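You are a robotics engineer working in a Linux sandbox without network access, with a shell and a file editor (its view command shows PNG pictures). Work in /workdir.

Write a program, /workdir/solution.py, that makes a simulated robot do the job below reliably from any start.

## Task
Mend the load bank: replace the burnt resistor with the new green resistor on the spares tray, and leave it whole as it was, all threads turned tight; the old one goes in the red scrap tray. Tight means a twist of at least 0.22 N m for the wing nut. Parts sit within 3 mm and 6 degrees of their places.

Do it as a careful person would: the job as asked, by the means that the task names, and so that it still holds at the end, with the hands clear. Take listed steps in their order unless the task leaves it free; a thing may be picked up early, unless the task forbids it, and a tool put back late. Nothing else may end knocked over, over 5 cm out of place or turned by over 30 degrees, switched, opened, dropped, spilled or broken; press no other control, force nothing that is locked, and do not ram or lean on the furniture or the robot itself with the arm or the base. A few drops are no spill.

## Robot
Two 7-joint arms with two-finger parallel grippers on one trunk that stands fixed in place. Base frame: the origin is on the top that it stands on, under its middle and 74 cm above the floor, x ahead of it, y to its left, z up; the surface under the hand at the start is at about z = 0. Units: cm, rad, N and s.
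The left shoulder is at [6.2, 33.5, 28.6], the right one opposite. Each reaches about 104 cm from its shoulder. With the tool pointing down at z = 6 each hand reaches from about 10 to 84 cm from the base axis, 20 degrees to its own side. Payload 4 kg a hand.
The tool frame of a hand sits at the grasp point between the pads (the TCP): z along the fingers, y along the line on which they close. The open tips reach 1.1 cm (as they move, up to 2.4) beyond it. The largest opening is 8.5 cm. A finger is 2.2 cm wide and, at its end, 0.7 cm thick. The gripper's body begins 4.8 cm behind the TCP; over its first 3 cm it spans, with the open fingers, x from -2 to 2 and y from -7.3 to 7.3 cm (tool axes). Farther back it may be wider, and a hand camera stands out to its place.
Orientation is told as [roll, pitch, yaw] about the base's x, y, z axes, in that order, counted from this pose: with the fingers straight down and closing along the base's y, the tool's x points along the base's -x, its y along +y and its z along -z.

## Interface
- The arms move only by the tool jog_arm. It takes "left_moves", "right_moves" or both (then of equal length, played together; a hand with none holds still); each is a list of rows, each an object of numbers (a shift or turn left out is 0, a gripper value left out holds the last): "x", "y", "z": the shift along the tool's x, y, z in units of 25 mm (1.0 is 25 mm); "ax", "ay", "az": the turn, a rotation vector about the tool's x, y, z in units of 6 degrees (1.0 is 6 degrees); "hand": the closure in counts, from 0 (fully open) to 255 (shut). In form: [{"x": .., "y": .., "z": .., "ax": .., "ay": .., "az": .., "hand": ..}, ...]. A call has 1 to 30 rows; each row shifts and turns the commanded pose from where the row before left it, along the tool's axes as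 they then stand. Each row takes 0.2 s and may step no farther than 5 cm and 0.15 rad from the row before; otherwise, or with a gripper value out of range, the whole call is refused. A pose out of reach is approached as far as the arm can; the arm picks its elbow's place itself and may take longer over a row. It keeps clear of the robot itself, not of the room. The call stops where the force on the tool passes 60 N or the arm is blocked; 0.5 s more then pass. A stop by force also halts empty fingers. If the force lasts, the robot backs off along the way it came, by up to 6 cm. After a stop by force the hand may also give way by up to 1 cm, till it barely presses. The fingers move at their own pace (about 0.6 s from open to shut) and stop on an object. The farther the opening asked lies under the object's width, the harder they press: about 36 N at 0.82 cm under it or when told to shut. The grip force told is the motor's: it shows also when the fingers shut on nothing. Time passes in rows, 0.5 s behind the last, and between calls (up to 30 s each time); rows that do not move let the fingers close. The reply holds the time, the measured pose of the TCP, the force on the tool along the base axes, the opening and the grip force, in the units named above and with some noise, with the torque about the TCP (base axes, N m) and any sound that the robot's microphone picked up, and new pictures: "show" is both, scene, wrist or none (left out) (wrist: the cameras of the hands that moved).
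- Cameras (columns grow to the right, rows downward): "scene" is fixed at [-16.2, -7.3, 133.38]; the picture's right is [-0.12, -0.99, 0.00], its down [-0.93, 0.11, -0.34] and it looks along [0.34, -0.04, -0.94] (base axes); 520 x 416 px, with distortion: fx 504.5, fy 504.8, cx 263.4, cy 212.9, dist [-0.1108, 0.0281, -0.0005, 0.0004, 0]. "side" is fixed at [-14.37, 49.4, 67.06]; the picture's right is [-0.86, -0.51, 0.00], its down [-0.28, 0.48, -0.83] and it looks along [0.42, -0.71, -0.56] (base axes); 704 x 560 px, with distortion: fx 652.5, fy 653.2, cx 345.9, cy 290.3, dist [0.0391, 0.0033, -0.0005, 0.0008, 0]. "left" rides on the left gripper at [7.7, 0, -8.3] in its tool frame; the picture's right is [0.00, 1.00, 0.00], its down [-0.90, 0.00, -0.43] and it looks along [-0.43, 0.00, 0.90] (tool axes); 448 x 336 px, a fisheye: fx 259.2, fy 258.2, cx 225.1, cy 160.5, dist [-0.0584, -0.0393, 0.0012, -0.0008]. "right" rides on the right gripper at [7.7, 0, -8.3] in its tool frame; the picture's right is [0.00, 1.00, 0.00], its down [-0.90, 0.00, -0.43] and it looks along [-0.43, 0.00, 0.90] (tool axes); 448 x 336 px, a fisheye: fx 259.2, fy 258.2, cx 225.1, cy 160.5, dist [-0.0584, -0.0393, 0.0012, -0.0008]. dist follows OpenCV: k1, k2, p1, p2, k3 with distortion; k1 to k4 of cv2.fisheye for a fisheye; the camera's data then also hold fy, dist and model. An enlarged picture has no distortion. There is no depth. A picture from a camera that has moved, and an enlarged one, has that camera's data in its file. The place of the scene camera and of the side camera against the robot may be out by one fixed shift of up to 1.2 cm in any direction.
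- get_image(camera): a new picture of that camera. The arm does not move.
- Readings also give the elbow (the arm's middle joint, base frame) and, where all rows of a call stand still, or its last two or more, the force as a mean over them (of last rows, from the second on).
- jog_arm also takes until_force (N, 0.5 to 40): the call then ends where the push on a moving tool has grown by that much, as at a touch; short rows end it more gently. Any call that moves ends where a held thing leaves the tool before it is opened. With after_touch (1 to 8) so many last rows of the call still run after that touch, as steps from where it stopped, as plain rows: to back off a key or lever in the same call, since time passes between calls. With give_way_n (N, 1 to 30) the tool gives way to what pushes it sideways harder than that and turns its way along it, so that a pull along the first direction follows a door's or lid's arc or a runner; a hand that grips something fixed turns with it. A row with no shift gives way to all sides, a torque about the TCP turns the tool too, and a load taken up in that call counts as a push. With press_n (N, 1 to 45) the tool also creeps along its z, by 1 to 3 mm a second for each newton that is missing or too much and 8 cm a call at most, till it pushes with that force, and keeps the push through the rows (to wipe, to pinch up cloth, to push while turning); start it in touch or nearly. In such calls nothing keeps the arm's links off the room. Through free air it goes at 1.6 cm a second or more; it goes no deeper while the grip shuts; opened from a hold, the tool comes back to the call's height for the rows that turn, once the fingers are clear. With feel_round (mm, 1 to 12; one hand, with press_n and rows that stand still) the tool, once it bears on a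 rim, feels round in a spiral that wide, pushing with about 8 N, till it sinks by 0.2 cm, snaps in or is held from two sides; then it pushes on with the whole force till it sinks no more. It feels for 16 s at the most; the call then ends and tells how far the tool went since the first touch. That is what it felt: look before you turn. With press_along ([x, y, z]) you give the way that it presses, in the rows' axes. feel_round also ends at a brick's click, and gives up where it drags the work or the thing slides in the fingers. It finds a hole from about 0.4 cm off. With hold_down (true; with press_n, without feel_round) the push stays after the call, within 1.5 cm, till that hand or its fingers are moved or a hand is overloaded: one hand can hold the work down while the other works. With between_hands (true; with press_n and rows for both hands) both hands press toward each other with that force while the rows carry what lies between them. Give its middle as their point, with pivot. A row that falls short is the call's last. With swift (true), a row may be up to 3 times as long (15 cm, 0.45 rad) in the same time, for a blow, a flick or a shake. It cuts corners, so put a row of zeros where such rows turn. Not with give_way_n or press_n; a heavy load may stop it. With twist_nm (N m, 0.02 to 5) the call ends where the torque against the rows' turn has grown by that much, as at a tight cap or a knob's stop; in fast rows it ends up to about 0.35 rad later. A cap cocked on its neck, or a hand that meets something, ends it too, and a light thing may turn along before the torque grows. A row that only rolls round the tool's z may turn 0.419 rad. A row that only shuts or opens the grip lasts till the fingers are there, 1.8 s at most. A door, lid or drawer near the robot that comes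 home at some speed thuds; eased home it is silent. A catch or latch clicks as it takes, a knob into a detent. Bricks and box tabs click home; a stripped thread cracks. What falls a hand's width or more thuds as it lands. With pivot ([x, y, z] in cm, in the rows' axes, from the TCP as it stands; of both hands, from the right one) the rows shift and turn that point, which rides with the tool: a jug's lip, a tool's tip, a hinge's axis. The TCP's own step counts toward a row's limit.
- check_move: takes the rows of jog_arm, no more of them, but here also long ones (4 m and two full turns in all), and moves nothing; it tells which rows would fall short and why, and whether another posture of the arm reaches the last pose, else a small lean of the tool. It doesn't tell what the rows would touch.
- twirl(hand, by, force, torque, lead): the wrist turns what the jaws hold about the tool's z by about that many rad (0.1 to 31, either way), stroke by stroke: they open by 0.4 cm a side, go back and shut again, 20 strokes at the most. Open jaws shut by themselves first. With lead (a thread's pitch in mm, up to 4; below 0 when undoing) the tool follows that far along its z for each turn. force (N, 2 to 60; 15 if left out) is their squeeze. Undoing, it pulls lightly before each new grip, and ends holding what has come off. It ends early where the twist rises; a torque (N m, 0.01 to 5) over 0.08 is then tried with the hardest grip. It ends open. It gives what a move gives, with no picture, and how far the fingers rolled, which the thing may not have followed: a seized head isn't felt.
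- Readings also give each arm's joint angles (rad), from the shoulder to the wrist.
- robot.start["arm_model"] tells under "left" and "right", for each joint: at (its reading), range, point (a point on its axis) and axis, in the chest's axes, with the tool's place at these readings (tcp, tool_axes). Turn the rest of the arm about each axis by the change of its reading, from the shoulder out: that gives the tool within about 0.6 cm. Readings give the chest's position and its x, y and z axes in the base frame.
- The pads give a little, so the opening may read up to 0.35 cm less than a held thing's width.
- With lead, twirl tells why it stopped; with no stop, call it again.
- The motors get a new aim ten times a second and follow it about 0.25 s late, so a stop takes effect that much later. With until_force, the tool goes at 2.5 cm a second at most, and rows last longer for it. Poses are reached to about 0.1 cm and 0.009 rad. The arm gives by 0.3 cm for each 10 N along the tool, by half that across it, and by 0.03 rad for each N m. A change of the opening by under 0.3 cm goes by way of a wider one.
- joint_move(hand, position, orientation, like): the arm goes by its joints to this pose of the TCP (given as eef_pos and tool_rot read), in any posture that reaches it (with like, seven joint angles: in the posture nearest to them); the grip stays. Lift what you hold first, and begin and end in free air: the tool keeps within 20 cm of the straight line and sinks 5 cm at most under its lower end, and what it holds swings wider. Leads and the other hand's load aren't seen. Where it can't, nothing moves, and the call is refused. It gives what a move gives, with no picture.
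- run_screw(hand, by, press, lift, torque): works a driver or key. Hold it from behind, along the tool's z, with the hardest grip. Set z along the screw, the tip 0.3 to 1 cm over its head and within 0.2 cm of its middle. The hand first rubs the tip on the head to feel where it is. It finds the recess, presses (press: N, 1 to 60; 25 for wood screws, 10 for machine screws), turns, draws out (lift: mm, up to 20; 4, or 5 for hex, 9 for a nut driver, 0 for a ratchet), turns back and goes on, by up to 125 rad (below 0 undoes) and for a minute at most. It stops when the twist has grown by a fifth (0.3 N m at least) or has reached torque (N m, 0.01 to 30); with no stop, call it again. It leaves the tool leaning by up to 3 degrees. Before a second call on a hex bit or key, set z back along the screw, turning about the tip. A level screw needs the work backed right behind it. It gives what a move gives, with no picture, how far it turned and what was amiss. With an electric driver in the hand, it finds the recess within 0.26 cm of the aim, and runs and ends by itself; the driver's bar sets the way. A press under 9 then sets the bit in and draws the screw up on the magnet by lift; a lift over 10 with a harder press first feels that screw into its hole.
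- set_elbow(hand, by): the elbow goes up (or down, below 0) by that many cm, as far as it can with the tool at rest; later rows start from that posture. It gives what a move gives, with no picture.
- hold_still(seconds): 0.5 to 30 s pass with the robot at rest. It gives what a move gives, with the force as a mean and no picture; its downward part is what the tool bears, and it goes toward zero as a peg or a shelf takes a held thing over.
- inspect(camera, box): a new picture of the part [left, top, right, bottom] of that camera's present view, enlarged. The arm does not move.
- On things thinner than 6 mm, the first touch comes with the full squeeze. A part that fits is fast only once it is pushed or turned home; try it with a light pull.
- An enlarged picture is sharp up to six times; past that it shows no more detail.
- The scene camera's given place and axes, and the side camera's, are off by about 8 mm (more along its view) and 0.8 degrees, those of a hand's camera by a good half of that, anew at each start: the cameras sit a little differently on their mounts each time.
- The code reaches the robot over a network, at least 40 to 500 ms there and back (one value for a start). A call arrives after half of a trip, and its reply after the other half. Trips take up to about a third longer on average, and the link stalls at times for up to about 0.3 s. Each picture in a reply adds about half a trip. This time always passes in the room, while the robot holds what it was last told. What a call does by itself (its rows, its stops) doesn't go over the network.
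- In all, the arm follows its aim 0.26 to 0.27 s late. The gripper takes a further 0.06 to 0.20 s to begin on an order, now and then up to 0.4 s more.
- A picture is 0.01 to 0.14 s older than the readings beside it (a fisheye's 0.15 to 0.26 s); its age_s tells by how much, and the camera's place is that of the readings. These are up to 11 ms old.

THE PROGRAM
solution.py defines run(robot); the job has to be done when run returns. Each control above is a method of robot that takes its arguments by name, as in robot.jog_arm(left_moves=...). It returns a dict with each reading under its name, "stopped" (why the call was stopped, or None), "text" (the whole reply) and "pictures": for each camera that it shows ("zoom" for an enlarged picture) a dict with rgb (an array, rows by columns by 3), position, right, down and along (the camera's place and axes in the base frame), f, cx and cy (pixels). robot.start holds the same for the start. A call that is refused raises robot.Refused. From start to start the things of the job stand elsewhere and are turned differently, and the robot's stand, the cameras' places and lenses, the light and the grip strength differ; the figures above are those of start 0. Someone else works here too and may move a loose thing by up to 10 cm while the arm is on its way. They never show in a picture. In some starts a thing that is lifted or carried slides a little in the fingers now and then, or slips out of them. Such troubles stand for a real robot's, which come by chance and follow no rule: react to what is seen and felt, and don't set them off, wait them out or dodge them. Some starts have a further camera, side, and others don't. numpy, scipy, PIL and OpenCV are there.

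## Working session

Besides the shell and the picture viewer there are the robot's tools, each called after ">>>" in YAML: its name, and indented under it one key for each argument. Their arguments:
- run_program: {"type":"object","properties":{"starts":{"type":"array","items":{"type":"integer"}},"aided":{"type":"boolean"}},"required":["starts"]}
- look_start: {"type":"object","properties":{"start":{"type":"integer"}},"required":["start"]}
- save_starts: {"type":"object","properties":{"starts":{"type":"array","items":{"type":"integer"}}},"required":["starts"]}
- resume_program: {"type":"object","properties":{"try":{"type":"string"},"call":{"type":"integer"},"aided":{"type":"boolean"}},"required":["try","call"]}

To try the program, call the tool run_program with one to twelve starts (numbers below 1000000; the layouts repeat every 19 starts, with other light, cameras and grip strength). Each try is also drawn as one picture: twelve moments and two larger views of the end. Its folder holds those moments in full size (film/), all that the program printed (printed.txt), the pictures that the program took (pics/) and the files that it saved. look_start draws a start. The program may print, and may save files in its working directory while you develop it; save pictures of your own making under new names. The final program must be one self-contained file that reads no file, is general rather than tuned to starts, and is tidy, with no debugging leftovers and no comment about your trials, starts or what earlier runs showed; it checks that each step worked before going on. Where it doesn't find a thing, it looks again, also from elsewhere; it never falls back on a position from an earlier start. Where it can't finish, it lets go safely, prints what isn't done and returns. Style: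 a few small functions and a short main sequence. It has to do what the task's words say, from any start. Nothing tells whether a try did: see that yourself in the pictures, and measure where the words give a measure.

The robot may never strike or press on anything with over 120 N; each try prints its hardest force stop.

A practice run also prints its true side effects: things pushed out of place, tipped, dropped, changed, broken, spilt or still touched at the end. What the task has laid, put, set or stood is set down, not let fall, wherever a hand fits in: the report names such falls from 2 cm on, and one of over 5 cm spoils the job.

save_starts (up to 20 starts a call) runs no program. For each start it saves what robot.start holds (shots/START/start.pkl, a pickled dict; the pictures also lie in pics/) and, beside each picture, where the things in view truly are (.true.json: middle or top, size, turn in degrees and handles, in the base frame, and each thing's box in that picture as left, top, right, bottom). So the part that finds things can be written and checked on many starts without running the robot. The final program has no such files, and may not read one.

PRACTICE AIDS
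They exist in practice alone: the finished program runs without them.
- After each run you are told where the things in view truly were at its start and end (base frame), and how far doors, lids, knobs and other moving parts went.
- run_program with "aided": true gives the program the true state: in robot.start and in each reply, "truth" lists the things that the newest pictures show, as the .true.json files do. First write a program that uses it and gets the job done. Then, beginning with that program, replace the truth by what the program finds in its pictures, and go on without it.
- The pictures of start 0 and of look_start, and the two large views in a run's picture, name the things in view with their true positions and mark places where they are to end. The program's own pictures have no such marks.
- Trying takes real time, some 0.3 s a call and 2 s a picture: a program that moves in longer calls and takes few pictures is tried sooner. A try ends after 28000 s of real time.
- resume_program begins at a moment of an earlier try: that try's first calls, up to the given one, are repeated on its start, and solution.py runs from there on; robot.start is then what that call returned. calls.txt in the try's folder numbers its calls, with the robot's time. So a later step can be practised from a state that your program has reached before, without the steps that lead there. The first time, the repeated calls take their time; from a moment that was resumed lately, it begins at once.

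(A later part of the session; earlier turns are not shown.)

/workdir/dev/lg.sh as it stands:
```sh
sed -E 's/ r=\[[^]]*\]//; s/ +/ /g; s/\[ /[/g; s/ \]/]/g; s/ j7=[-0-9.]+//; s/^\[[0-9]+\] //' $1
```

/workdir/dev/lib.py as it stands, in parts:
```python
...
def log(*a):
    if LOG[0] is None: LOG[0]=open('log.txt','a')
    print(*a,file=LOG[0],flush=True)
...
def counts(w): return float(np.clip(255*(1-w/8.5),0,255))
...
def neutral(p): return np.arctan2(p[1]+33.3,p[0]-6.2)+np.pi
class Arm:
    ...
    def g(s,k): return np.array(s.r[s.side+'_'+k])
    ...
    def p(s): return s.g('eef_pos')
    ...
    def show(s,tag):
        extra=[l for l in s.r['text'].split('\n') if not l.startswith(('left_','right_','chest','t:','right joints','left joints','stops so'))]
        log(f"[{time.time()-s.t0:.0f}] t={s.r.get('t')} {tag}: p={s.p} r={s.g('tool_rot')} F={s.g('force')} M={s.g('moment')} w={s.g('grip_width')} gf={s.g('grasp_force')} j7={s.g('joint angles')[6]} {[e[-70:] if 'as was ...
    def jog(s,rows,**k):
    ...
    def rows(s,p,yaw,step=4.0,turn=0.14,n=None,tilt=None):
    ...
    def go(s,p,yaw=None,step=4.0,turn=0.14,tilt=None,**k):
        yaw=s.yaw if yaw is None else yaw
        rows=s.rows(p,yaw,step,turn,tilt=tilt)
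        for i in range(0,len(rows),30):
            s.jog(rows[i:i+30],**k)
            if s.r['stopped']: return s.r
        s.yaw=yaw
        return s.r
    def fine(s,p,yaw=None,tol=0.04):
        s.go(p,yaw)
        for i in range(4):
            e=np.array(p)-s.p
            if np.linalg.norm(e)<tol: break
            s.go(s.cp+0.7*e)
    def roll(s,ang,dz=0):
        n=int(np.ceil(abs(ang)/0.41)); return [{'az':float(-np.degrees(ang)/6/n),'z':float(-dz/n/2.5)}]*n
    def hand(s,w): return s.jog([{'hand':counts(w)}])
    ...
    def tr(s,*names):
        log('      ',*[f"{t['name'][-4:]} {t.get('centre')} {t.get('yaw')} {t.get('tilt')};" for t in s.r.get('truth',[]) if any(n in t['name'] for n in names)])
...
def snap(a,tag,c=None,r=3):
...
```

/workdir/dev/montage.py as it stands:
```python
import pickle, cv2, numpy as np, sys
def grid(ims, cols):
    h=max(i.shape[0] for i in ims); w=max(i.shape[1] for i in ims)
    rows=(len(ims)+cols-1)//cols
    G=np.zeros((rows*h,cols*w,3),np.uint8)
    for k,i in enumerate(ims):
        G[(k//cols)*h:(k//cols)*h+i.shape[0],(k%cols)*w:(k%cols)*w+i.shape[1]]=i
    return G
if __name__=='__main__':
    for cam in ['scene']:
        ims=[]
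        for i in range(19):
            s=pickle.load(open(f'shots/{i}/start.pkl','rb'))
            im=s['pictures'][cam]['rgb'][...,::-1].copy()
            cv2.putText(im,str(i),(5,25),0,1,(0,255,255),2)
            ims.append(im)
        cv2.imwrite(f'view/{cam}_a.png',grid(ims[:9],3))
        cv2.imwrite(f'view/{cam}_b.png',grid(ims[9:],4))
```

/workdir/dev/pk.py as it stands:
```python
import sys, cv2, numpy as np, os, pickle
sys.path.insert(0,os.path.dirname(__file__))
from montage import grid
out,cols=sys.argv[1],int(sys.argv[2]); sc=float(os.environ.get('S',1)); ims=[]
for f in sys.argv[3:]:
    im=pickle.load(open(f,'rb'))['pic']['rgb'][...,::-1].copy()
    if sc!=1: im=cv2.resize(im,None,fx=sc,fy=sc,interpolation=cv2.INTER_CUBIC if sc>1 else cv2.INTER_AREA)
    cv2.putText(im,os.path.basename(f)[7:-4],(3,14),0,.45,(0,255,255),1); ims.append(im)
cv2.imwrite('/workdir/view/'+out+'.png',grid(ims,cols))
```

```bash
cd /workdir; ls runs/010_start0 runs/009_start0 runs/007_start0; bash dev/lg.sh runs/010_start0/log.txt | tail -60 | cut -c1-230; cat shots/0/pics/*scene*.true.json 2>/dev/null | head -c 3000; ls shots/0 shots/0/pics
```

```text
runs/007_start0:
0011.9_001_over.pkl
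0013.0_002_full.pkl
0013.0_003_bank.pkl
0016.1_004_full.pkl
0016.1_005_bank.pkl
0021.6_006_full.pkl
0021.6_007_bank.pkl
0025.3_008_nut_on.pkl
0130.1_009_held_nut.pkl
0130.1_010_rod.pkl
0134.9_011_held_nut.pkl
0138.6_012_nut_table.pkl
0146.0_013_nut_on.pkl
0244.0_014_held_nut.pkl
0244.0_015_rod.pkl
0249.3_016_held_nut.pkl
0253.3_017_nut_table.pkl
0258.4_018_bar_on.pkl
0266.4_019_held_bar.pkl
0269.5_020_held_bar.pkl
0274.3_021_bar_table.pkl
0278.7_022_bush_on.pkl
0278.7_023_bank2.pkl
0284.9_024_held_bush.pkl
0287.6_025_held_bush.pkl
0294.4_026_bush_table.pkl
0297.8_027_burnt_on.pkl
0308.0_028_held_burnt.pkl
0311.2_029_full_tray.pkl
0313.7_030_held_burnt.pkl
0317.5_031_burnt_tray.pkl
0321.0_032_bank3.pkl
0321.0_033_seat.pkl
0321.0_034_rod.pkl
0327.4_035_full_new.pkl
0329.2_036_new_table.pkl
0337.0_037_held_new.pkl
0338.7_038_held_new.pkl
0343.5_039_new_low.pkl
0374.8_040_new_on.pkl
calls.txt
film
film.png
log.txt
pics
printed.txt
solution.py

runs/009_start0:
calls.txt
film
film.png
log.txt
pics
printed.txt
solution.py

runs/010_start0:
calls.txt
film
film.png
log.txt
pics
printed.txt
solution.py
t=128.1 start: p=[28.1 -9.45 20.99] F=[0.1 0.1 0.6] M=[0.01 -0.01 0.02] w=1.27 gf=19.5 
 base [27.6, -13.6, 8.4] -99.0 0; nut [28.2, -9.5, 19.4] -65.0 1; nut [27.0, -17.7, 16.4] -99.0 0;
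t=131.9 down (0.15, 0): p=[28.31 -9.43 19.19] F=[-0.6 -0.2 0.1] M=[0.03 0.02 0.01] w=1.27 gf=35.8 ['TOUCH']
 nut [28.4, -9.5, 17.6] -65.0 1; nut [27.0, -17.7, 16.4] -99.0 0;
t=135.5 felt: p=[28.21 -9.41 18.6] F=[-1.1 0.6 0.8] M=[-0.02 0.02 -0.03] w=1.27 gf=36.1 ['the right tool went since the first touch: [-0.13, 0.05, -0.57]', ' or is held from two sides; the commanded pose is now the measured one']
stopped in row 3 (right hand): it sank and bears again, or is held from two sides; the commanded pose is now the measured one ['left_mean force', 'right_mean force', "right joints allow a turn about the tool's z of", 'the right to
 base [27.6, -13.6, 8.4] -99.0 0; nut [28.2, -9.4, 17.0] -65.0 0; nut [27.0, -17.7, 16.4] -99.0 0;
t=138.8 down (0.3, 0): p=[28.54 -9.38 19.25] F=[-0.1 0.4 0.4] M=[-0.01 0. -0.01] w=1.32 gf=35.8 ['TOUCH']
 nut [28.6, -9.4, 17.7] -64.0 1; nut [26.9, -17.7, 16.4] -98.0 0;
t=149.3 felt: p=[28.88 -9.72 18.01] F=[1. 0.1 1.2] M=[-0.01 0.02 0.01] w=1.27 gf=35.5 ['the right tool went since the first touch: [0.33, -0.39, -1.25]', ' or is held from two sides; the commanded pose is now the measured one']
stopped in row 3 (right hand): it sank and bears again, or is held from two sides; the commanded pose is now the measured one 
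 base [27.5, -13.5, 8.4] -98.0 0; nut [28.9, -9.8, 16.4] -65.0 0; nut [26.9, -17.7, 16.4] -98.0 0;
t=152.6 down (0, 0.3): p=[28.24 -9.11 19.25] F=[-0.3 0.2 0.6] M=[0.03 -0.01 -0.01] w=1.27 gf=35.8 ['TOUCH']
 nut [28.3, -9.2, 17.7] -65.0 1; nut [26.9, -17.7, 16.4] -98.0 0;
t=157.4 felt: p=[27.98 -9.26 18.6] F=[0.4 0. -0.1] M=[-0.02 0.01 -0.01] w=1.27 gf=35.6 ['the right tool went since the first touch: [-0.27, -0.18, -0.66]', ' or is held from two sides; the commanded pose is now the measured one']
stopped in row 3 (right hand): it sank and bears again, or is held from two sides; the commanded pose is now the measured one 
 base [27.5, -13.5, 8.4] -98.0 0; nut [28.1, -9.3, 17.0] -65.0 0; nut [26.9, -17.7, 16.4] -98.0 0;
t=160.8 down (-0.25, -0.25): p=[28. -9.72 19.26] F=[-1.2 -0.3 0.9] M=[-0.01 0. -0.01] w=1.32 gf=35.7 ['TOUCH']
 nut [28.1, -9.8, 17.6] -65.0 1; nut [26.9, -17.6, 16.4] -97.0 0;
t=166.5 felt: p=[27.87 -9.23 18.6] F=[-0.7 1.6 -0.4] M=[0.03 -0.02 0.02] w=1.27 gf=35.5 ['the right tool went since the first touch: [-0.15, 0.51, -0.64]', ' or is held from two sides; the commanded pose is now the measured one']
stopped in row 3 (right hand): it sank and bears again, or is held from two sides; the commanded pose is now the measured one 
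 base [27.4, -13.4, 8.4] -97.0 0; nut [27.9, -9.3, 17.0] -65.0 0; nut [26.9, -17.6, 16.4] -97.0 0;
t=169.9 down (0.07, 0.07): p=[28.31 -9.36 19.28] F=[-0.2 -0.6 -0.2] M=[-0.01 -0.01 0.01] w=1.32 gf=35.9 ['TOUCH']
 nut [28.3, -9.4, 17.7] -64.0 2; nut [26.8, -17.5, 16.4] -96.0 0;
t=177.5 felt: p=[28.44 -9.61 18.01] F=[0. 0.1 0.8] M=[-0.02 -0.01 0.] w=1.26 gf=36.0 ['the right tool went since the first touch: [0.13, -0.26, -1.25]', ' or is held from two sides; the commanded pose is now the measured one']
stopped in row 3 (right hand): it sank and bears again, or is held from two sides; the commanded pose is now the measured one 
 base [27.3, -13.3, 8.4] -96.0 0; nut [28.5, -9.7, 16.4] -64.0 0; nut [26.8, -17.5, 16.4] -96.0 0;
t=182.3 screw 0.50: p=[28.73 -8.96 18.23] F=[6.4 9.3 1.8] M=[0.18 -0.1 0.1] w=1.32 gf=22.7 
 nut [28.7, -8.9, 16.6] 116.0 1; nut [27.3, -17.3, 16.4] -106.0 0;
t=190.6 screw 1.00: p=[28.56 -8.98 18.27] F=[4.6 11.7 2.6] M=[0.2 -0.1 0.07] w=0.85 gf=6.5 
 nut [16.9, -8.1, 0.9] -4.0 180; nut [27.1, -17.4, 16.5] -104.0 1;
t=199.5 screw 1.50: p=[28.49 -8.83 18.34] F=[5.4 11.5 1.5] M=[0.21 -0.13 0.08] w=0.98 gf=5.5 
 nut [16.9, -8.1, 0.9] -4.0 180; nut [27.2, -17.2, 16.4] -103.0 0;
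t=208.1 screw 2.00: p=[28.51 -8.89 18.34] F=[5.1 11.8 1.3] M=[0.24 -0.16 0.08] w=0.99 gf=6.0 
 nut [16.9, -8.1, 0.9] -4.0 180; nut [27.2, -17.3, 16.5] -104.0 1;
t=217.2 screw 2.50: p=[28.61 -8.81 18.37] F=[4.8 10.5 2.6] M=[0.26 -0.07 0.14] w=0.77 gf=6.1 
 nut [16.9, -8.1, 0.9] -4.0 180; nut [27.2, -17.3, 16.5] -104.0 1;
t=226.1 screw 3.00: p=[28.61 -8.83 18.38] F=[3.9 11.6 1.9] M=[0.23 -0.12 0.1] w=0.81 gf=6.3 
 nut [16.9, -8.1, 0.9] -4.0 180; nut [27.1, -17.2, 16.5] -104.0 1;
t=235.0 screw 3.50: p=[28.62 -8.94 18.38] F=[6.2 9.8 0.5] M=[0.23 -0.17 0.1] w=0.86 gf=6.0 
 nut [16.9, -8.1, 0.9] -4.0 180; nut [27.1, -17.4, 16.5] -105.0 2;
t=243.8 screw 4.00: p=[28.56 -8.9 18.37] F=[5.8 12.3 1.4] M=[0.19 -0.12 0.11] w=0.77 gf=5.9 
 nut [16.9, -8.1, 0.9] -4.0 180; nut [27.1, -17.4, 16.5] -105.0 1;
t=252.2 screw 4.50: p=[28.52 -8.83 18.29] F=[5.4 10.7 2.1] M=[0.19 -0.1 0.11] w=0.79 gf=6.1 
 nut [16.9, -8.1, 0.9] -4.0 180; nut [27.1, -17.2, 16.4] -104.0 1;
t=260.7 screw 5.00: p=[28.59 -8.84 18.37] F=[5.7 11.2 1.4] M=[0.22 -0.15 0.13] w=0.85 gf=5.9 
 nut [16.9, -8.1, 0.9] -4.0 180; nut [27.1, -17.3, 16.5] -105.0 1;
t=269.3 screw 5.50: p=[28.14 -9.38 18.08] F=[-1.5 0.6 2.3] M=[0.26 0.23 0.02] w=0.7 gf=0.1 
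 nut [16.9, -8.1, 0.9] -4.0 180; nut [27.3, -17.1, 16.4] -107.0 0;
t=275.9 slow 5.55: p=[28.53 -9.04 18.29] F=[6.4 6.1 1.7] M=[0.08 -0.13 -0.01] w=0.59 gf=3.7 
t=277.7 slow 5.61: p=[28.53 -9.25 18.28] F=[5.7 3.5 -1.4] M=[0.06 -0.09 -0.02] w=0.54 gf=3.5 
t=279.9 slow 5.66: p=[28.4 -9.33 18.2] F=[4.2 1.4 0.4] M=[0.04 -0.07 0.05] w=0.54 gf=34.2 
t=281.7 slow 5.71: p=[28.25 -9.31 18.2] F=[1.7 1.8 1.9] M=[0.05 -0.1 -0.03] w=0.54 gf=35.2 
t=283.9 slow 5.77: p=[28.07 -9.28 18.2] F=[-3.4 2.7 3.7] M=[0.09 0. 0.04] w=0.54 gf=34.5 
t=286.1 slow 5.82: p=[28.05 -9.18 18.22] F=[-4.4 8. 2.5] M=[0.12 0.07 0.13] w=0.54 gf=35.3 
t=287.9 slow 5.87: p=[28.12 -8.99 18.2] F=[-1. 7.9 1.2] M=[0.11 -0.04 0.08] w=0.54 gf=35.1 
t=290.4 slow 5.93: p=[28.32 -8.98 18.29] F=[1.6 10.3 -0.5] M=[0.13 -0.06 0.13] w=0.54 gf=34.7 
t=292.2 slow 5.98: p=[28.37 -8.85 18.38] F=[2.4 10.8 0.6] M=[0.24 -0.05 0.09] w=0.54 gf=35.2 
t=299.6 ABORT: p=[28.63 -8.72 18.26] F=[3.2 4.5 -0.4] M=[0.08 0.03 0.08] w=0.54 gf=6.5 ['e held thing left the tool; the commanded pose is now the measured one']
{"time_s": 0.0, "things": [{"name": "load bank base", "centre": [27.6, -13.7, 8.4], "size": [18.0, 10.0, 16.8], "yaw": -99.0, "tilt": 0, "foot_top_z": [0.0, 16.8], "box": [234, 212, 301, 253]}, {"name": "ceramic bush", "centre": [28.3, -9.5, 2.2], "size": [4.4, 4.4, 1.8], "yaw": -99.0, "tilt": 0, "foot_top_z": [1.3, 3.1], "box": [244, 229, 261, 240]}, {"name": "green resistor", "centre": [27.6, -9.4, 7.9], "size": [4.0, 5.4, 11.0], "yaw": -99.0, "tilt": 0, "foot_top_z": [2.4, 13.4], "box": [244, 222, 260, 243]}, {"name": "ceramic bush", "centre": [28.3, -9.5, 13.6], "size": [4.4, 4.4, 1.8], "yaw": -99.0, "tilt": 180, "foot_top_z": [12.7, 14.5], "box": [244, 208, 260, 226]}, {"name": "ceramic bush", "centre": [27.0, -17.8, 2.2], "size":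 [4.4, 4.4, 1.8], "yaw": -99.0, "tilt": 0, "foot_top_z": [1.3, 3.1], "box": [275, 230, 292, 242]}, {"name": "green resistor", "centre": [12.4, -42.9, 5.5], "size": [4.0, 5.4, 11.0], "yaw": -81.0, "tilt": 0, "foot_top_z": [0.0, 11.0]}, {"name": "ceramic bush", "centre": [27.0, -17.8, 13.6], "size": [4.4, 4.4, 1.8], "yaw": -99.0, "tilt": 180, "foot_top_z": [12.7, 14.5], "box": [277, 209, 294, 227]}, {"name": "clamp bar", "centre": [27.6, -13.7, 15.0], "size": [13.2, 2.2, 1.0], "yaw": -99.0, "tilt": 0, "foot_top_z": [14.5, 15.5], "box": [242, 210, 295, 222]}, {"name": "wing nut", "centre": [28.3, -9.5, 16.4], "size": [3.6, 1.4, 1.8], "yaw": -99.0, "tilt": 0, "foot_top_z": [15.5, 17.3], "box": [244, 210, 259, 217]}, {"name": "wing nut", "centre": [27.0, -17.8, 16.4], "size": [3.6, 1.4, 1.8], "yaw": -99.0, "tilt": 0, "foot_top_z": [15.5, 17.3], "box": [279, 212, 294, 218]}, {"name": "burnt resistor", "centre": [26.3, -17.7, 7.9], "size": [4.0, 5.4, 11.0], "yaw": -99.0, "tilt": 0, "foot_top_z": [2.4, 13.4], "box": [276, 222, 293, 244]}, {"name": "red scrap tray inside", "top": [21.7, 17.3, 0.5], "size": [16.0, 11.0], "yaw": -80.0}, {"name": "load bank leaflet", "centre": [48.3, -10.9, 13.3], "size": [42.0, 19.3, 26.5], "yaw": -91.0, "tilt": 0, "foot_top_z": [0.0, 26.5], "box": [160, 95, 330, 206]}, {"name": "green patch lead", "centre": [52.7, 16.6, 0.8], "corners": [[44.9, 14.6, 1.2], [59.5, 15.2, 0.7], [59.5, 17.9, 0.7], [44.9, 18.6, 1.2]], "top_z": 1.2, "box": [146, 143, 163, 189]}, {"name": "green banana plug", "centre": [42.2, 14.6, 1.2], "size": [1.3, 1.3, 5.6], "yaw": -90.0, "tilt": 90, "foot_top_z": [0.5, 1.8], "box": [160, 187, 166, 205]}, {"name": "green banana plug", "centre": [42.2, 18.6, 1.2], "size": [1.3, 1.3, 5.6], "yaw": -90.0, "tilt": 90, "foot_top_z": [0.5,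 1.8], "box": [146, 189, 151, 207]}]}shots/0:
pics
start.pkl

shots/0/pics:
000_left.json
000_left.png
000_left.true.json
000_right.json
000_right.png
000_right.true.json
000_scene.json
000_scene.png
000_scene.true.json
000_side.json
000_side.png
000_side.true.json
```

View /workdir/start0/pics/000_scene.png

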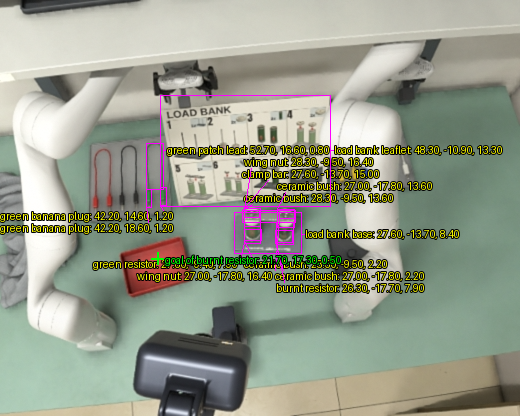

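View /workdir/start0/pics/000_side.png

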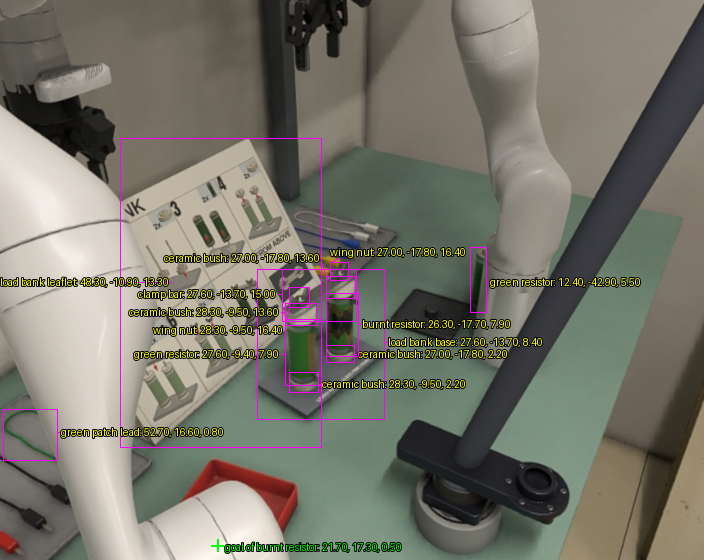

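```bash
cd /workdir; cat > solution.py <<'EOF'
import sys; sys.path.insert(0,'/workdir/dev')
from lib import *
def near(a,name,p):
    return min([t for t in a.r['truth'] if t['name']==name],key=lambda t:np.linalg.norm(np.array(t['centre'])-p))
def V(xy,z): return np.array([xy[0],xy[1],z],float)
def run(robot):
    a=Arm(robot); c=np.array([28.23,-9.44,0]); N=neutral(c)
    a.go(V(c,21),N+np.pi/2); a.show('start'); a.tr('nut','base')
    for off in [(0,0),(-0.05,0.05),(0.05,0.05),(-0.05,-0.05),(0.05,-0.05)]:
        a.fine(V(c[:2]+off,19.7)); a.show('over'); snap(a,'nut_over',V(c,17.5),3); a.go(V(a.cp,18.2),step=0.15,until_force=2); a.show(f'down {off}'); a.tr('nut')
        if a.p[2]<18.8: break
        a.go(V(a.cp,19.8))
    else: return
    tot=0; fix=[]; z=a.p[2]
    for i in range(20):
        ang=N-np.pi/2-a.yaw
        if tot<5.2:
            a.jog(fix+[{'hand':counts(0.8)}]+a.roll(ang,ang/2/np.pi*0.1),twist_nm=0.2); tot-=ang/2/np.pi; a.show(f'screw {tot:.2f}'); a.tr('nut')
        else:
            a.jog(fix+[{'hand':counts(0.4)}])
            for j in range(9):
                y0=a.yaw
                a.jog([{'az':0.8}]*4+[{}]*2,twist_nm=0.12); tot+=(y0-a.yaw)/2/np.pi; a.show(f'slow {tot:.2f}'); 
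                if a.r['stopped']: break
            if a.r['stopped']:
                a.tr('nut'); log(a.r['text'])
                for j in range(25):
                    a.jog([{'az':0.5}]+[{}]*4); a.show('tight'); a.tr('nut','base')
                    if j==0: log(a.r['text'])
                    if abs(a.g('moment')[2])>1.0: break
                a.hand(4.6); a.go(V(c,23)); snap(a,'nut_tight',V(c,16.4),3); return
        nz=near(a,'wing nut',V(c,16.5))['centre'][2]
        a.jog([{'hand':counts(4.6)}]+a.roll(np.pi)); fix=a.rows(a.cp+0.6*(V(c,nz+1.7)-a.p),a.yaw,n=1)
EOF
```

```text
(no output)
```

>>> resume_program:
  try: "007_start0"
  call: 54
  aided: true

```text
start 0: the program ran to its end; ended at 303 s after 93 calls; force stops 0; side effects: none; picture: runs/011_start0/film.png
truly, at the start (base frame, cm): load bank base middle [27.6, -13.7, 8.4], turned -99.0 degrees; ceramic bush middle [28.3, -9.5, 2.2], turned -99.0 degrees; green resistor middle [27.6, -9.4, 7.9], turned -99.0 degrees; ceramic bush middle [28.3, -9.5, 13.6], turned -99.0 degrees; ceramic bush middle [27.0, -17.8, 2.2], turned -99.0 degrees; green resistor middle [12.4, -42.9, 5.5], turned -81.0 degrees; ceramic bush middle [27.0, -17.8, 13.6], turned -99.0 degrees; clamp bar middle [27.6, -13.7, 15.0], turned -99.0 degrees; wing nut middle [28.3, -9.5, 16.4], turned -99.0 degrees; wing nut middle [27.0, -17.8, 16.4], turned -99.0 degrees; burnt resistor middle [26.3, -17.7, 7.9], turned -99.0 degrees; red scrap tray inside top [21.7, 17.3, 0.5], turned -80.0 degrees; load bank leaflet middle [48.3, -10.9, 13.3], turned -91.0 degrees; green patch lead middle [52.7, 16.6, 0.8]; green banana plug middle [42.2, 14.6, 1.2], turned -90.0 degrees; green banana plug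 middle [42.2, 18.6, 1.2], turned -90.0 degrees
truly, at the end (base frame, cm): load bank base middle [27.6, -13.3, 8.4], turned -99.0 degrees; ceramic bush middle [28.3, -9.2, 2.2], turned -99.0 degrees; green resistor middle [27.6, -9.1, 7.9], turned -99.0 degrees; ceramic bush middle [28.3, -9.2, 13.6], turned -99.0 degrees; ceramic bush middle [27.0, -17.5, 2.2], turned -99.0 degrees; green resistor middle [12.4, -42.9, 5.5], turned -81.0 degrees; ceramic bush middle [27.0, -17.5, 13.6], turned -99.0 degrees; clamp bar middle [27.6, -13.3, 15.0], turned -99.0 degrees; wing nut middle [28.3, -9.2, 16.4], turned -118.0 degrees; wing nut middle [27.0, -17.5, 16.4], turned -99.0 degrees; burnt resistor middle [26.3, -17.4, 7.9], turned -99.0 degrees; red scrap tray inside top [21.7, 17.3, 0.5], turned -80.0 degrees; load bank leaflet middle [48.3, -10.9, 13.3], turned -91.0 degrees; grey t-shirt middle [35.9, 51.0, 2.9]; spares tray middle [19.4, -35.4, 1.1], turned -88.0 degrees; red scrap tray middle [21.7, 17.3, 1.8], turned -80.0 degrees
```

```bash
cd /workdir; bash dev/lg.sh runs/011_start0/log.txt | cut -c1-260
```

```text
t=128.1 start: p=[28.12 -9.39 20.99] F=[-0.1 0.1 0.6] M=[0.02 -0.01 0.02] w=1.27 gf=19.5 
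 base [27.6, -13.6, 8.4] -99.0 0; nut [28.2, -9.4, 19.4] -65.0 1; nut [27.0, -17.7, 16.4] -99.0 0;
t=129.7 over: p=[28.24 -9.46 19.7] F=[-1.4 -0.9 0.6] M=[0.02 0. 0.02] w=1.27 gf=19.5 
t=131.6 down (0, 0): p=[28.26 -9.44 19.13] F=[0.2 0.3 0.3] M=[0. 0.02 -0.02] w=1.27 gf=19.3 ['TOUCH']
 nut [28.3, -9.5, 17.5] -65.0 1; nut [27.0, -17.7, 16.4] -99.0 0;
t=136.3 over: p=[28.24 -9.38 19.8] F=[0.5 0.5 -0.5] M=[0.03 -0.02 0.] w=1.27 gf=19.8 
t=138.3 down (-0.05, 0.05): p=[28.27 -9.41 19.1] F=[-0.4 0.4 0.7] M=[0.01 0.01 0.] w=1.27 gf=19.7 ['TOUCH']
 nut [28.3, -9.5, 17.5] -65.0 1; nut [27.0, -17.7, 16.4] -99.0 0;
t=143.0 over: p=[28.25 -9.4 19.75] F=[0.5 0.2 0.4] M=[0. -0.05 -0.01] w=1.27 gf=19.7 
t=144.8 down (0.05, 0.05): p=[28.31 -9.32 19.14] F=[-0.6 -0.9 0.4] M=[0.01 -0.01 0.03] w=1.27 gf=18.8 ['TOUCH']
 nut [28.4, -9.4, 17.6] -65.0 1; nut [27.0, -17.7, 16.4] -99.0 0;
t=149.5 over: p=[28.14 -9.56 19.74] F=[0.4 -1. -0.2] M=[0.01 0.02 0.02] w=1.27 gf=18.9 
t=152.1 down (-0.05, -0.05): p=[28.18 -9.4 18.58] F=[-0.4 1.5 -0.7] M=[0.08 -0.01 -0.03] w=1.27 gf=18.6 ['TOUCH']
 nut [28.2, -9.4, 17.0] -65.0 0; nut [27.0, -17.7, 16.4] -99.0 0;
t=155.3 screw 0.50: p=[28.15 -9.45 18.56] F=[-1.4 2. -0.3] M=[0.07 -0.01 0.03] w=1.35 gf=19.2 
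 nut [28.1, -9.4, 16.9] 116.0 0; nut [26.9, -17.7, 16.4] -98.0 0;
t=162.6 screw 1.00: p=[28.12 -9.37 18.58] F=[-3.5 -0.2 -0.5] M=[0.04 0.09 0.01] w=1.34 gf=18.5 
 nut [28.1, -9.4, 16.9] -64.0 0; nut [26.9, -17.7, 16.4] -98.0 0;
t=169.9 screw 1.50: p=[28.09 -9.32 18.5] F=[-4.1 1.5 -1.] M=[0.1 0.06 0.04] w=1.32 gf=18.5 
 nut [28.2, -9.4, 16.8] 116.0 0; nut [26.9, -17.7, 16.4] -98.0 0;
t=177.2 screw 2.00: p=[28.1 -9.29 18.44] F=[-4.8 1.3 1.5] M=[0.1 0.08 -0.01] w=1.32 gf=19.1 
 nut [28.2, -9.4, 16.8] -63.0 0; nut [27.0, -17.7, 16.4] -98.0 0;
t=184.9 screw 2.50: p=[28.07 -9.29 18.39] F=[-1.3 2.7 -0.4] M=[0.1 0. -0.01] w=1.35 gf=18.9 
 nut [28.2, -9.4, 16.7] 117.0 0; nut [26.9, -17.7, 16.4] -98.0 0;
t=192.5 screw 3.00: p=[28.09 -9.31 18.32] F=[-1.8 2. 1.1] M=[0.13 0.03 0.04] w=1.35 gf=18.7 
 nut [28.1, -9.3, 16.7] -64.0 0; nut [26.9, -17.7, 16.4] -98.0 0;
t=199.7 screw 3.50: p=[28.13 -9.25 18.22] F=[-1.1 3.9 0.1] M=[0.1 0.08 0.03] w=1.33 gf=19.1 
 nut [28.2, -9.3, 16.6] 117.0 0; nut [27.0, -17.6, 16.4] -99.0 0;
t=206.9 screw 4.00: p=[28.11 -9.26 18.25] F=[-1.2 2.7 -0.2] M=[0.13 0. 0.02] w=1.34 gf=18.8 
 nut [28.1, -9.3, 16.6] -63.0 0; nut [26.9, -17.6, 16.4] -98.0 0;
t=214.2 screw 4.50: p=[28.13 -9.16 18.24] F=[-2.4 4.6 0.] M=[0. 0.05 0.05] w=1.33 gf=19.1 
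 nut [28.3, -9.3, 16.5] 117.0 0; nut [27.0, -17.6, 16.4] -99.0 0;
t=221.9 screw 5.00: p=[28.16 -9.21 18.2] F=[-0.8 4.2 1.9] M=[0.11 0.01 -0.01] w=1.3 gf=19.2 
 nut [28.2, -9.2, 16.5] -63.0 0; nut [27.0, -17.5, 16.4] -98.0 0;
t=229.6 screw 5.50: p=[28.1 -9.13 18.06] F=[-0.1 9. -0.8] M=[0.25 0.03 0.05] w=1.32 gf=19.0 
 nut [28.2, -9.2, 16.4] 118.0 0; nut [27.0, -17.5, 16.4] -99.0 0;
t=236.9 slow 5.55: p=[28.26 -9.36 18.06] F=[0.9 2.6 -0.2] M=[0. -0.02 -0.02] w=1.34 gf=26.8 
t=238.7 slow 5.61: p=[28.22 -9.37 18.06] F=[-0.2 1.8 0.4] M=[-0.03 0. 0.] w=1.34 gf=26.5 
t=240.5 slow 5.66: p=[28.17 -9.38 18.05] F=[0.5 -0.2 -0.2] M=[-0.03 -0.01 0.04] w=1.34 gf=26.5 
t=242.3 slow 5.71: p=[28.1 -9.34 18.06] F=[-2.6 2.3 -1.5] M=[0.06 0.15 -0.03] w=1.34 gf=26.3 
t=244.1 slow 5.77: p=[28.06 -9.3 18.05] F=[-2.4 4.1 -0.6] M=[-0.05 0.09 0.02] w=1.34 gf=26.4 
t=245.8 slow 5.82: p=[28.07 -9.25 18.06] F=[-4.8 1.9 -0.7] M=[0.08 0.04 -0.01] w=1.34 gf=26.6 
t=247.6 slow 5.87: p=[28.13 -9.2 18.04] F=[-3.7 5.8 0.] M=[0.14 0.01 0.01] w=1.34 gf=26.6 
t=249.4 slow 5.93: p=[28.15 -9.15 18.04] F=[-3.1 5.3 0.2] M=[0.16 -0.04 0.04] w=1.34 gf=26.4 
t=251.2 slow 5.98: p=[28.17 -9.09 18.03] F=[-3.6 4.3 0.1] M=[0.13 0. 0.03] w=1.34 gf=26.9 
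t=259.5 slow 6.03: p=[28.28 -9.22 18.06] F=[2.9 7.1 -0.8] M=[0.15 -0.02 0.04] w=1.33 gf=26.9 
t=261.3 slow 6.07: p=[28.27 -9.25 18.06] F=[-0.9 0.2 -0.1] M=[0. 0.03 -0.04] w=1.33 gf=27.6 ['e grew by the amount asked; the commanded pose is now the measured one']
 nut [28.2, -9.2, 16.4] -88.0 0; nut [27.0, -17.5, 16.4] -99.0 0;
t: 261.3
left_eef_pos: [29.8, 45.08, 35.1]
left_tool_rot: [0.0, 0.0, -0.002]
left_force: [0.4, -0.5, -0.9]
left_moment: [-0.01, 0.01, -0.01]
left_grip_width: 8.51
left_grasp_force: 0.1
left_joint angles: [-1.726, 0.628, -2.053, 1.792, 0.552, 1.66, 2.779]
left_elbow: [0.69, 56.87, 63.13]
right_eef_pos: [28.27, -9.25, 18.06]
right_tool_rot: [0.005, 0.007, -1.185]
right_force: [-0.9, 0.2, -0.1]
right_moment: [0.0, 0.03, -0.04]
right_grip_width: 1.33
right_grasp_force: 27.6
right_joint angles: [-0.152, 0.813, -1.604, 2.056, 0.869, 1.26, 0.152]
right_elbow: [35.59, -38.38, 58.07]
right joints allow a turn about the tool's z of: [4.014, -3.316]
chest position: [0.01, -0.0, 28.59]
chest axes: [[1.0, 0.0, 0.0], [0.0, 1.0, 0.0], [0.0, 0.0, 1.0]]
stopped in row 4 (right hand): the torque grew by the amount asked; the commanded pose is now the measured one
t=262.9 tight: p=[28.27 -9.25 18.06] F=[0.2 0.6 -0.5] M=[-0.01 0.06 0.08] w=1.33 gf=27.3 
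 base [27.6, -13.3, 8.4] -99.0 0; nut [28.2, -9.2, 16.4] -89.0 0; nut [27.0, -17.5, 16.4] -99.0 0;
t: 262.9
left_eef_pos: [29.8, 45.09, 35.1]
left_tool_rot: [0.0, 0.0, -0.002]
left_force: [-0.3, -0.1, -0.5]
left_mean force: [-0.03, 0.33, 0.12]
left_moment: [0.0, 0.01, 0.01]
left_grip_width: 8.51
left_grasp_force: 0.0
left_joint angles: [-1.726, 0.63, -2.053, 1.792, 0.552, 1.66, 2.779]
left_elbow: [0.69, 56.87, 63.13]
right_eef_pos: [28.27, -9.25, 18.06]
right_tool_rot: [0.005, 0.007, -1.236]
right_force: [0.2, 0.6, -0.5]
right_mean force: [-0.09, 0.07, 0.06]
right_moment: [-0.01, 0.06, 0.08]
right_grip_width: 1.33
right_grasp_force: 27.3
right_joint angles: [-0.152, 0.801, -1.592, 2.054, 0.86, 1.248, 0.113]
right_elbow: [35.14, -38.6, 58.39]
right joints allow a turn about the tool's z of: [4.014, -3.491]
chest position: [0.01, -0.0, 28.59]
chest axes: [[1.0, 0.0, 0.0], [0.0, 1.0, 0.0], [0.0, 0.0, 1.0]]
t=264.4 tight: p=[28.27 -9.25 18.06] F=[-0.7 0.7 0.4] M=[0.02 -0.05 0.13] w=1.33 gf=27.0 
 base [27.6, -13.3, 8.4] -99.0 0; nut [28.2, -9.2, 16.4] -92.0 0; nut [27.0, -17.5, 16.4] -99.0 0;
t=266.0 tight: p=[28.26 -9.23 18.06] F=[-0.5 0.1 0.4] M=[0. -0.09 0.12] w=1.35 gf=28.0 
 base [27.6, -13.3, 8.4] -99.0 0; nut [28.2, -9.2, 16.4] -93.0 0; nut [27.0, -17.5, 16.4] -99.0 0;
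t=267.6 tight: p=[28.26 -9.24 18.05] F=[-0.6 -0.2 0.] M=[-0.08 0. 0.08] w=1.35 gf=28.4 
 base [27.6, -13.3, 8.4] -99.0 0; nut [28.2, -9.2, 16.4] -93.0 0; nut [27.0, -17.5, 16.4] -99.0 0;
t=269.2 tight: p=[28.26 -9.23 18.05] F=[0.1 -0.5 0.7] M=[-0.01 0.08 0.1] w=1.35 gf=29.7 
 base [27.6, -13.3, 8.4] -99.0 0; nut [28.2, -9.2, 16.4] -93.0 0; nut [27.0, -17.5, 16.4] -99.0 0;
t=270.8 tight: p=[28.25 -9.23 18.05] F=[0.6 0.1 0.3] M=[-0.04 -0.02 0.11] w=1.42 gf=29.1 
 base [27.6, -13.3, 8.4] -99.0 0; nut [28.2, -9.2, 16.4] -93.0 0; nut [27.0, -17.5, 16.4] -99.0 0;
t=272.4 tight: p=[28.26 -9.24 18.05] F=[-3. -0.7 0.8] M=[0.01 0.08 0.1] w=1.42 gf=29.6 
 base [27.6, -13.3, 8.4] -99.0 0; nut [28.3, -9.2, 16.4] -94.0 0; nut [27.0, -17.5, 16.4] -99.0 0;
t=273.9 tight: p=[28.25 -9.26 18.05] F=[-1. -0.8 1.1] M=[-0.05 -0.01 0.08] w=1.42 gf=30.0 
 base [27.6, -13.3, 8.4] -99.0 0; nut [28.3, -9.2, 16.4] -94.0 0; nut [27.0, -17.5, 16.4] -99.0 0;
t=275.5 tight: p=[28.25 -9.23 18.05] F=[1.5 0.5 -0.4] M=[0.01 -0.07 0.04] w=1.42 gf=29.2 
 base [27.6, -13.3, 8.4] -99.0 0; nut [28.3, -9.2, 16.4] -94.0 0; nut [27.0, -17.5, 16.4] -99.0 0;
t=277.1 tight: p=[28.25 -9.24 18.04] F=[-0.4 -0.5 0.5] M=[-0.05 0.03 0.06] w=1.42 gf=29.4 
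 base [27.6, -13.3, 8.4] -99.0 0; nut [28.3, -9.2, 16.4] -94.0 0; nut [27.0, -17.5, 16.4] -99.0 0;
t=278.7 tight: p=[28.24 -9.21 18.04] F=[-0.5 0.8 0.2] M=[0.02 -0.06 0.05] w=1.42 gf=29.0 
 base [27.6, -13.3, 8.4] -99.0 0; nut [28.3, -9.2, 16.4] -94.0 0; nut [27.0, -17.5, 16.4] -99.0 0;
t=280.3 tight: p=[28.25 -9.23 18.04] F=[-2.9 0.2 0.7] M=[-0.03 0.08 0.] w=1.37 gf=29.0 
 base [27.6, -13.3, 8.4] -99.0 0; nut [28.3, -9.2, 16.4] -94.0 0; nut [27.0, -17.5, 16.4] -99.0 0;
t=281.8 tight: p=[28.24 -9.23 18.03] F=[-4. -0.3 0.4] M=[0.05 0.02 -0.06] w=1.37 gf=28.6 
 base [27.6, -13.3, 8.4] -99.0 0; nut [28.3, -9.2, 16.4] -94.0 0; nut [27.0, -17.5, 16.4] -99.0 0;
t=283.4 tight: p=[28.25 -9.2 18.03] F=[-3.6 -1.4 1.2] M=[-0.02 -0.02 0.02] w=1.34 gf=27.7 
 base [27.6, -13.3, 8.4] -99.0 0; nut [28.3, -9.2, 16.4] -94.0 0; nut [27.0, -17.5, 16.4] -99.0 0;
t=285.0 tight: p=[28.25 -9.18 18.03] F=[-2.3 0.6 1.2] M=[0.02 0.05 0.01] w=1.34 gf=26.8 
 base [27.6, -13.3, 8.4] -99.0 0; nut [28.3, -9.2, 16.4] -94.0 0; nut [27.0, -17.5, 16.4] -99.0 0;
t=286.6 tight: p=[28.25 -9.19 18.02] F=[-3.6 1.4 0.] M=[0.02 0.13 0.02] w=1.29 gf=27.5 
 base [27.6, -13.3, 8.4] -99.0 0; nut [28.3, -9.2, 16.4] -94.0 0; nut [27.0, -17.5, 16.4] -99.0 0;
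t=288.2 tight: p=[28.25 -9.18 18.02] F=[-3.9 1.4 0.] M=[-0.1 0.04 0.15] w=1.29 gf=27.2 
 base [27.6, -13.3, 8.4] -99.0 0; nut [28.3, -9.2, 16.4] -96.0 0; nut [27.0, -17.5, 16.4] -99.0 0;
t=289.8 tight: p=[28.25 -9.18 18.02] F=[-2.8 2.7 -0.2] M=[-0.09 0.02 0.17] w=1.32 gf=27.7 
 base [27.6, -13.3, 8.4] -99.0 0; nut [28.3, -9.2, 16.4] -98.0 0; nut [27.0, -17.5, 16.4] -99.0 0;
t=291.3 tight: p=[28.25 -9.18 18.02] F=[-3.6 0.8 -0.1] M=[0.13 -0.02 0.19] w=1.32 gf=27.8 
 base [27.6, -13.3, 8.4] -99.0 0; nut [28.3, -9.2, 16.4] -101.0 0; nut [27.0, -17.5, 16.4] -99.0 0;
t=292.9 tight: p=[28.25 -9.18 18.02] F=[-3.4 1.6 -0.4] M=[-0.17 0.1 0.19] w=1.32 gf=27.3 
 base [27.6, -13.3, 8.4] -99.0 0; nut [28.3, -9.2, 16.4] -104.0 0; nut [27.0, -17.5, 16.4] -99.0 0;
t=294.5 tight: p=[28.25 -9.18 18.02] F=[-3.3 0.4 1.7] M=[-0.15 0.03 0.2] w=1.32 gf=27.6 
 base [27.6, -13.3, 8.4] -99.0 0; nut [28.3, -9.2, 16.4] -107.0 0; nut [27.0, -17.5, 16.4] -99.0 0;
t=296.1 tight: p=[28.25 -9.18 18.02] F=[-3.3 1.1 -0.3] M=[-0.11 0.04 0.29] w=1.32 gf=27.9 
 base [27.6, -13.3, 8.4] -99.0 0; nut [28.3, -9.2, 16.4] -109.0 0; nut [27.0, -17.5, 16.4] -99.0 0;
t=297.7 tight: p=[28.25 -9.18 18.01] F=[-1.7 1.8 -0.3] M=[-0.2 0.08 0.27] w=1.32 gf=28.0 
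 base [27.6, -13.3, 8.4] -99.0 0; nut [28.3, -9.2, 16.4] -112.0 0; nut [27.0, -17.5, 16.4] -99.0 0;
t=299.3 tight: p=[28.25 -9.17 18.01] F=[0.1 0.1 0.8] M=[-0.18 0.05 0.32] w=1.35 gf=28.4 
 base [27.6, -13.3, 8.4] -99.0 0; nut [28.3, -9.2, 16.4] -115.0 0; nut [27.0, -17.5, 16.4] -99.0 0;
t=300.8 tight: p=[28.24 -9.18 18.01] F=[0.8 4.1 -0.7] M=[-0.09 0.08 0.33] w=1.35 gf=28.0 
 base [27.6, -13.3, 8.4] -99.0 0; nut [28.3, -9.2, 16.4] -118.0 0; nut [27.0, -17.5, 16.4] -99.0 0;
```

```bash
cd /workdir; python3 dev/pk.py a 4 $(ls runs/007_start13/*.pkl | head -12); python3 dev/pk.py b 4 $(ls runs/007_start13/*.pkl | sed -n 18,33p); ls runs/007_start13/*.pkl | wc -l
```

```text
47
```

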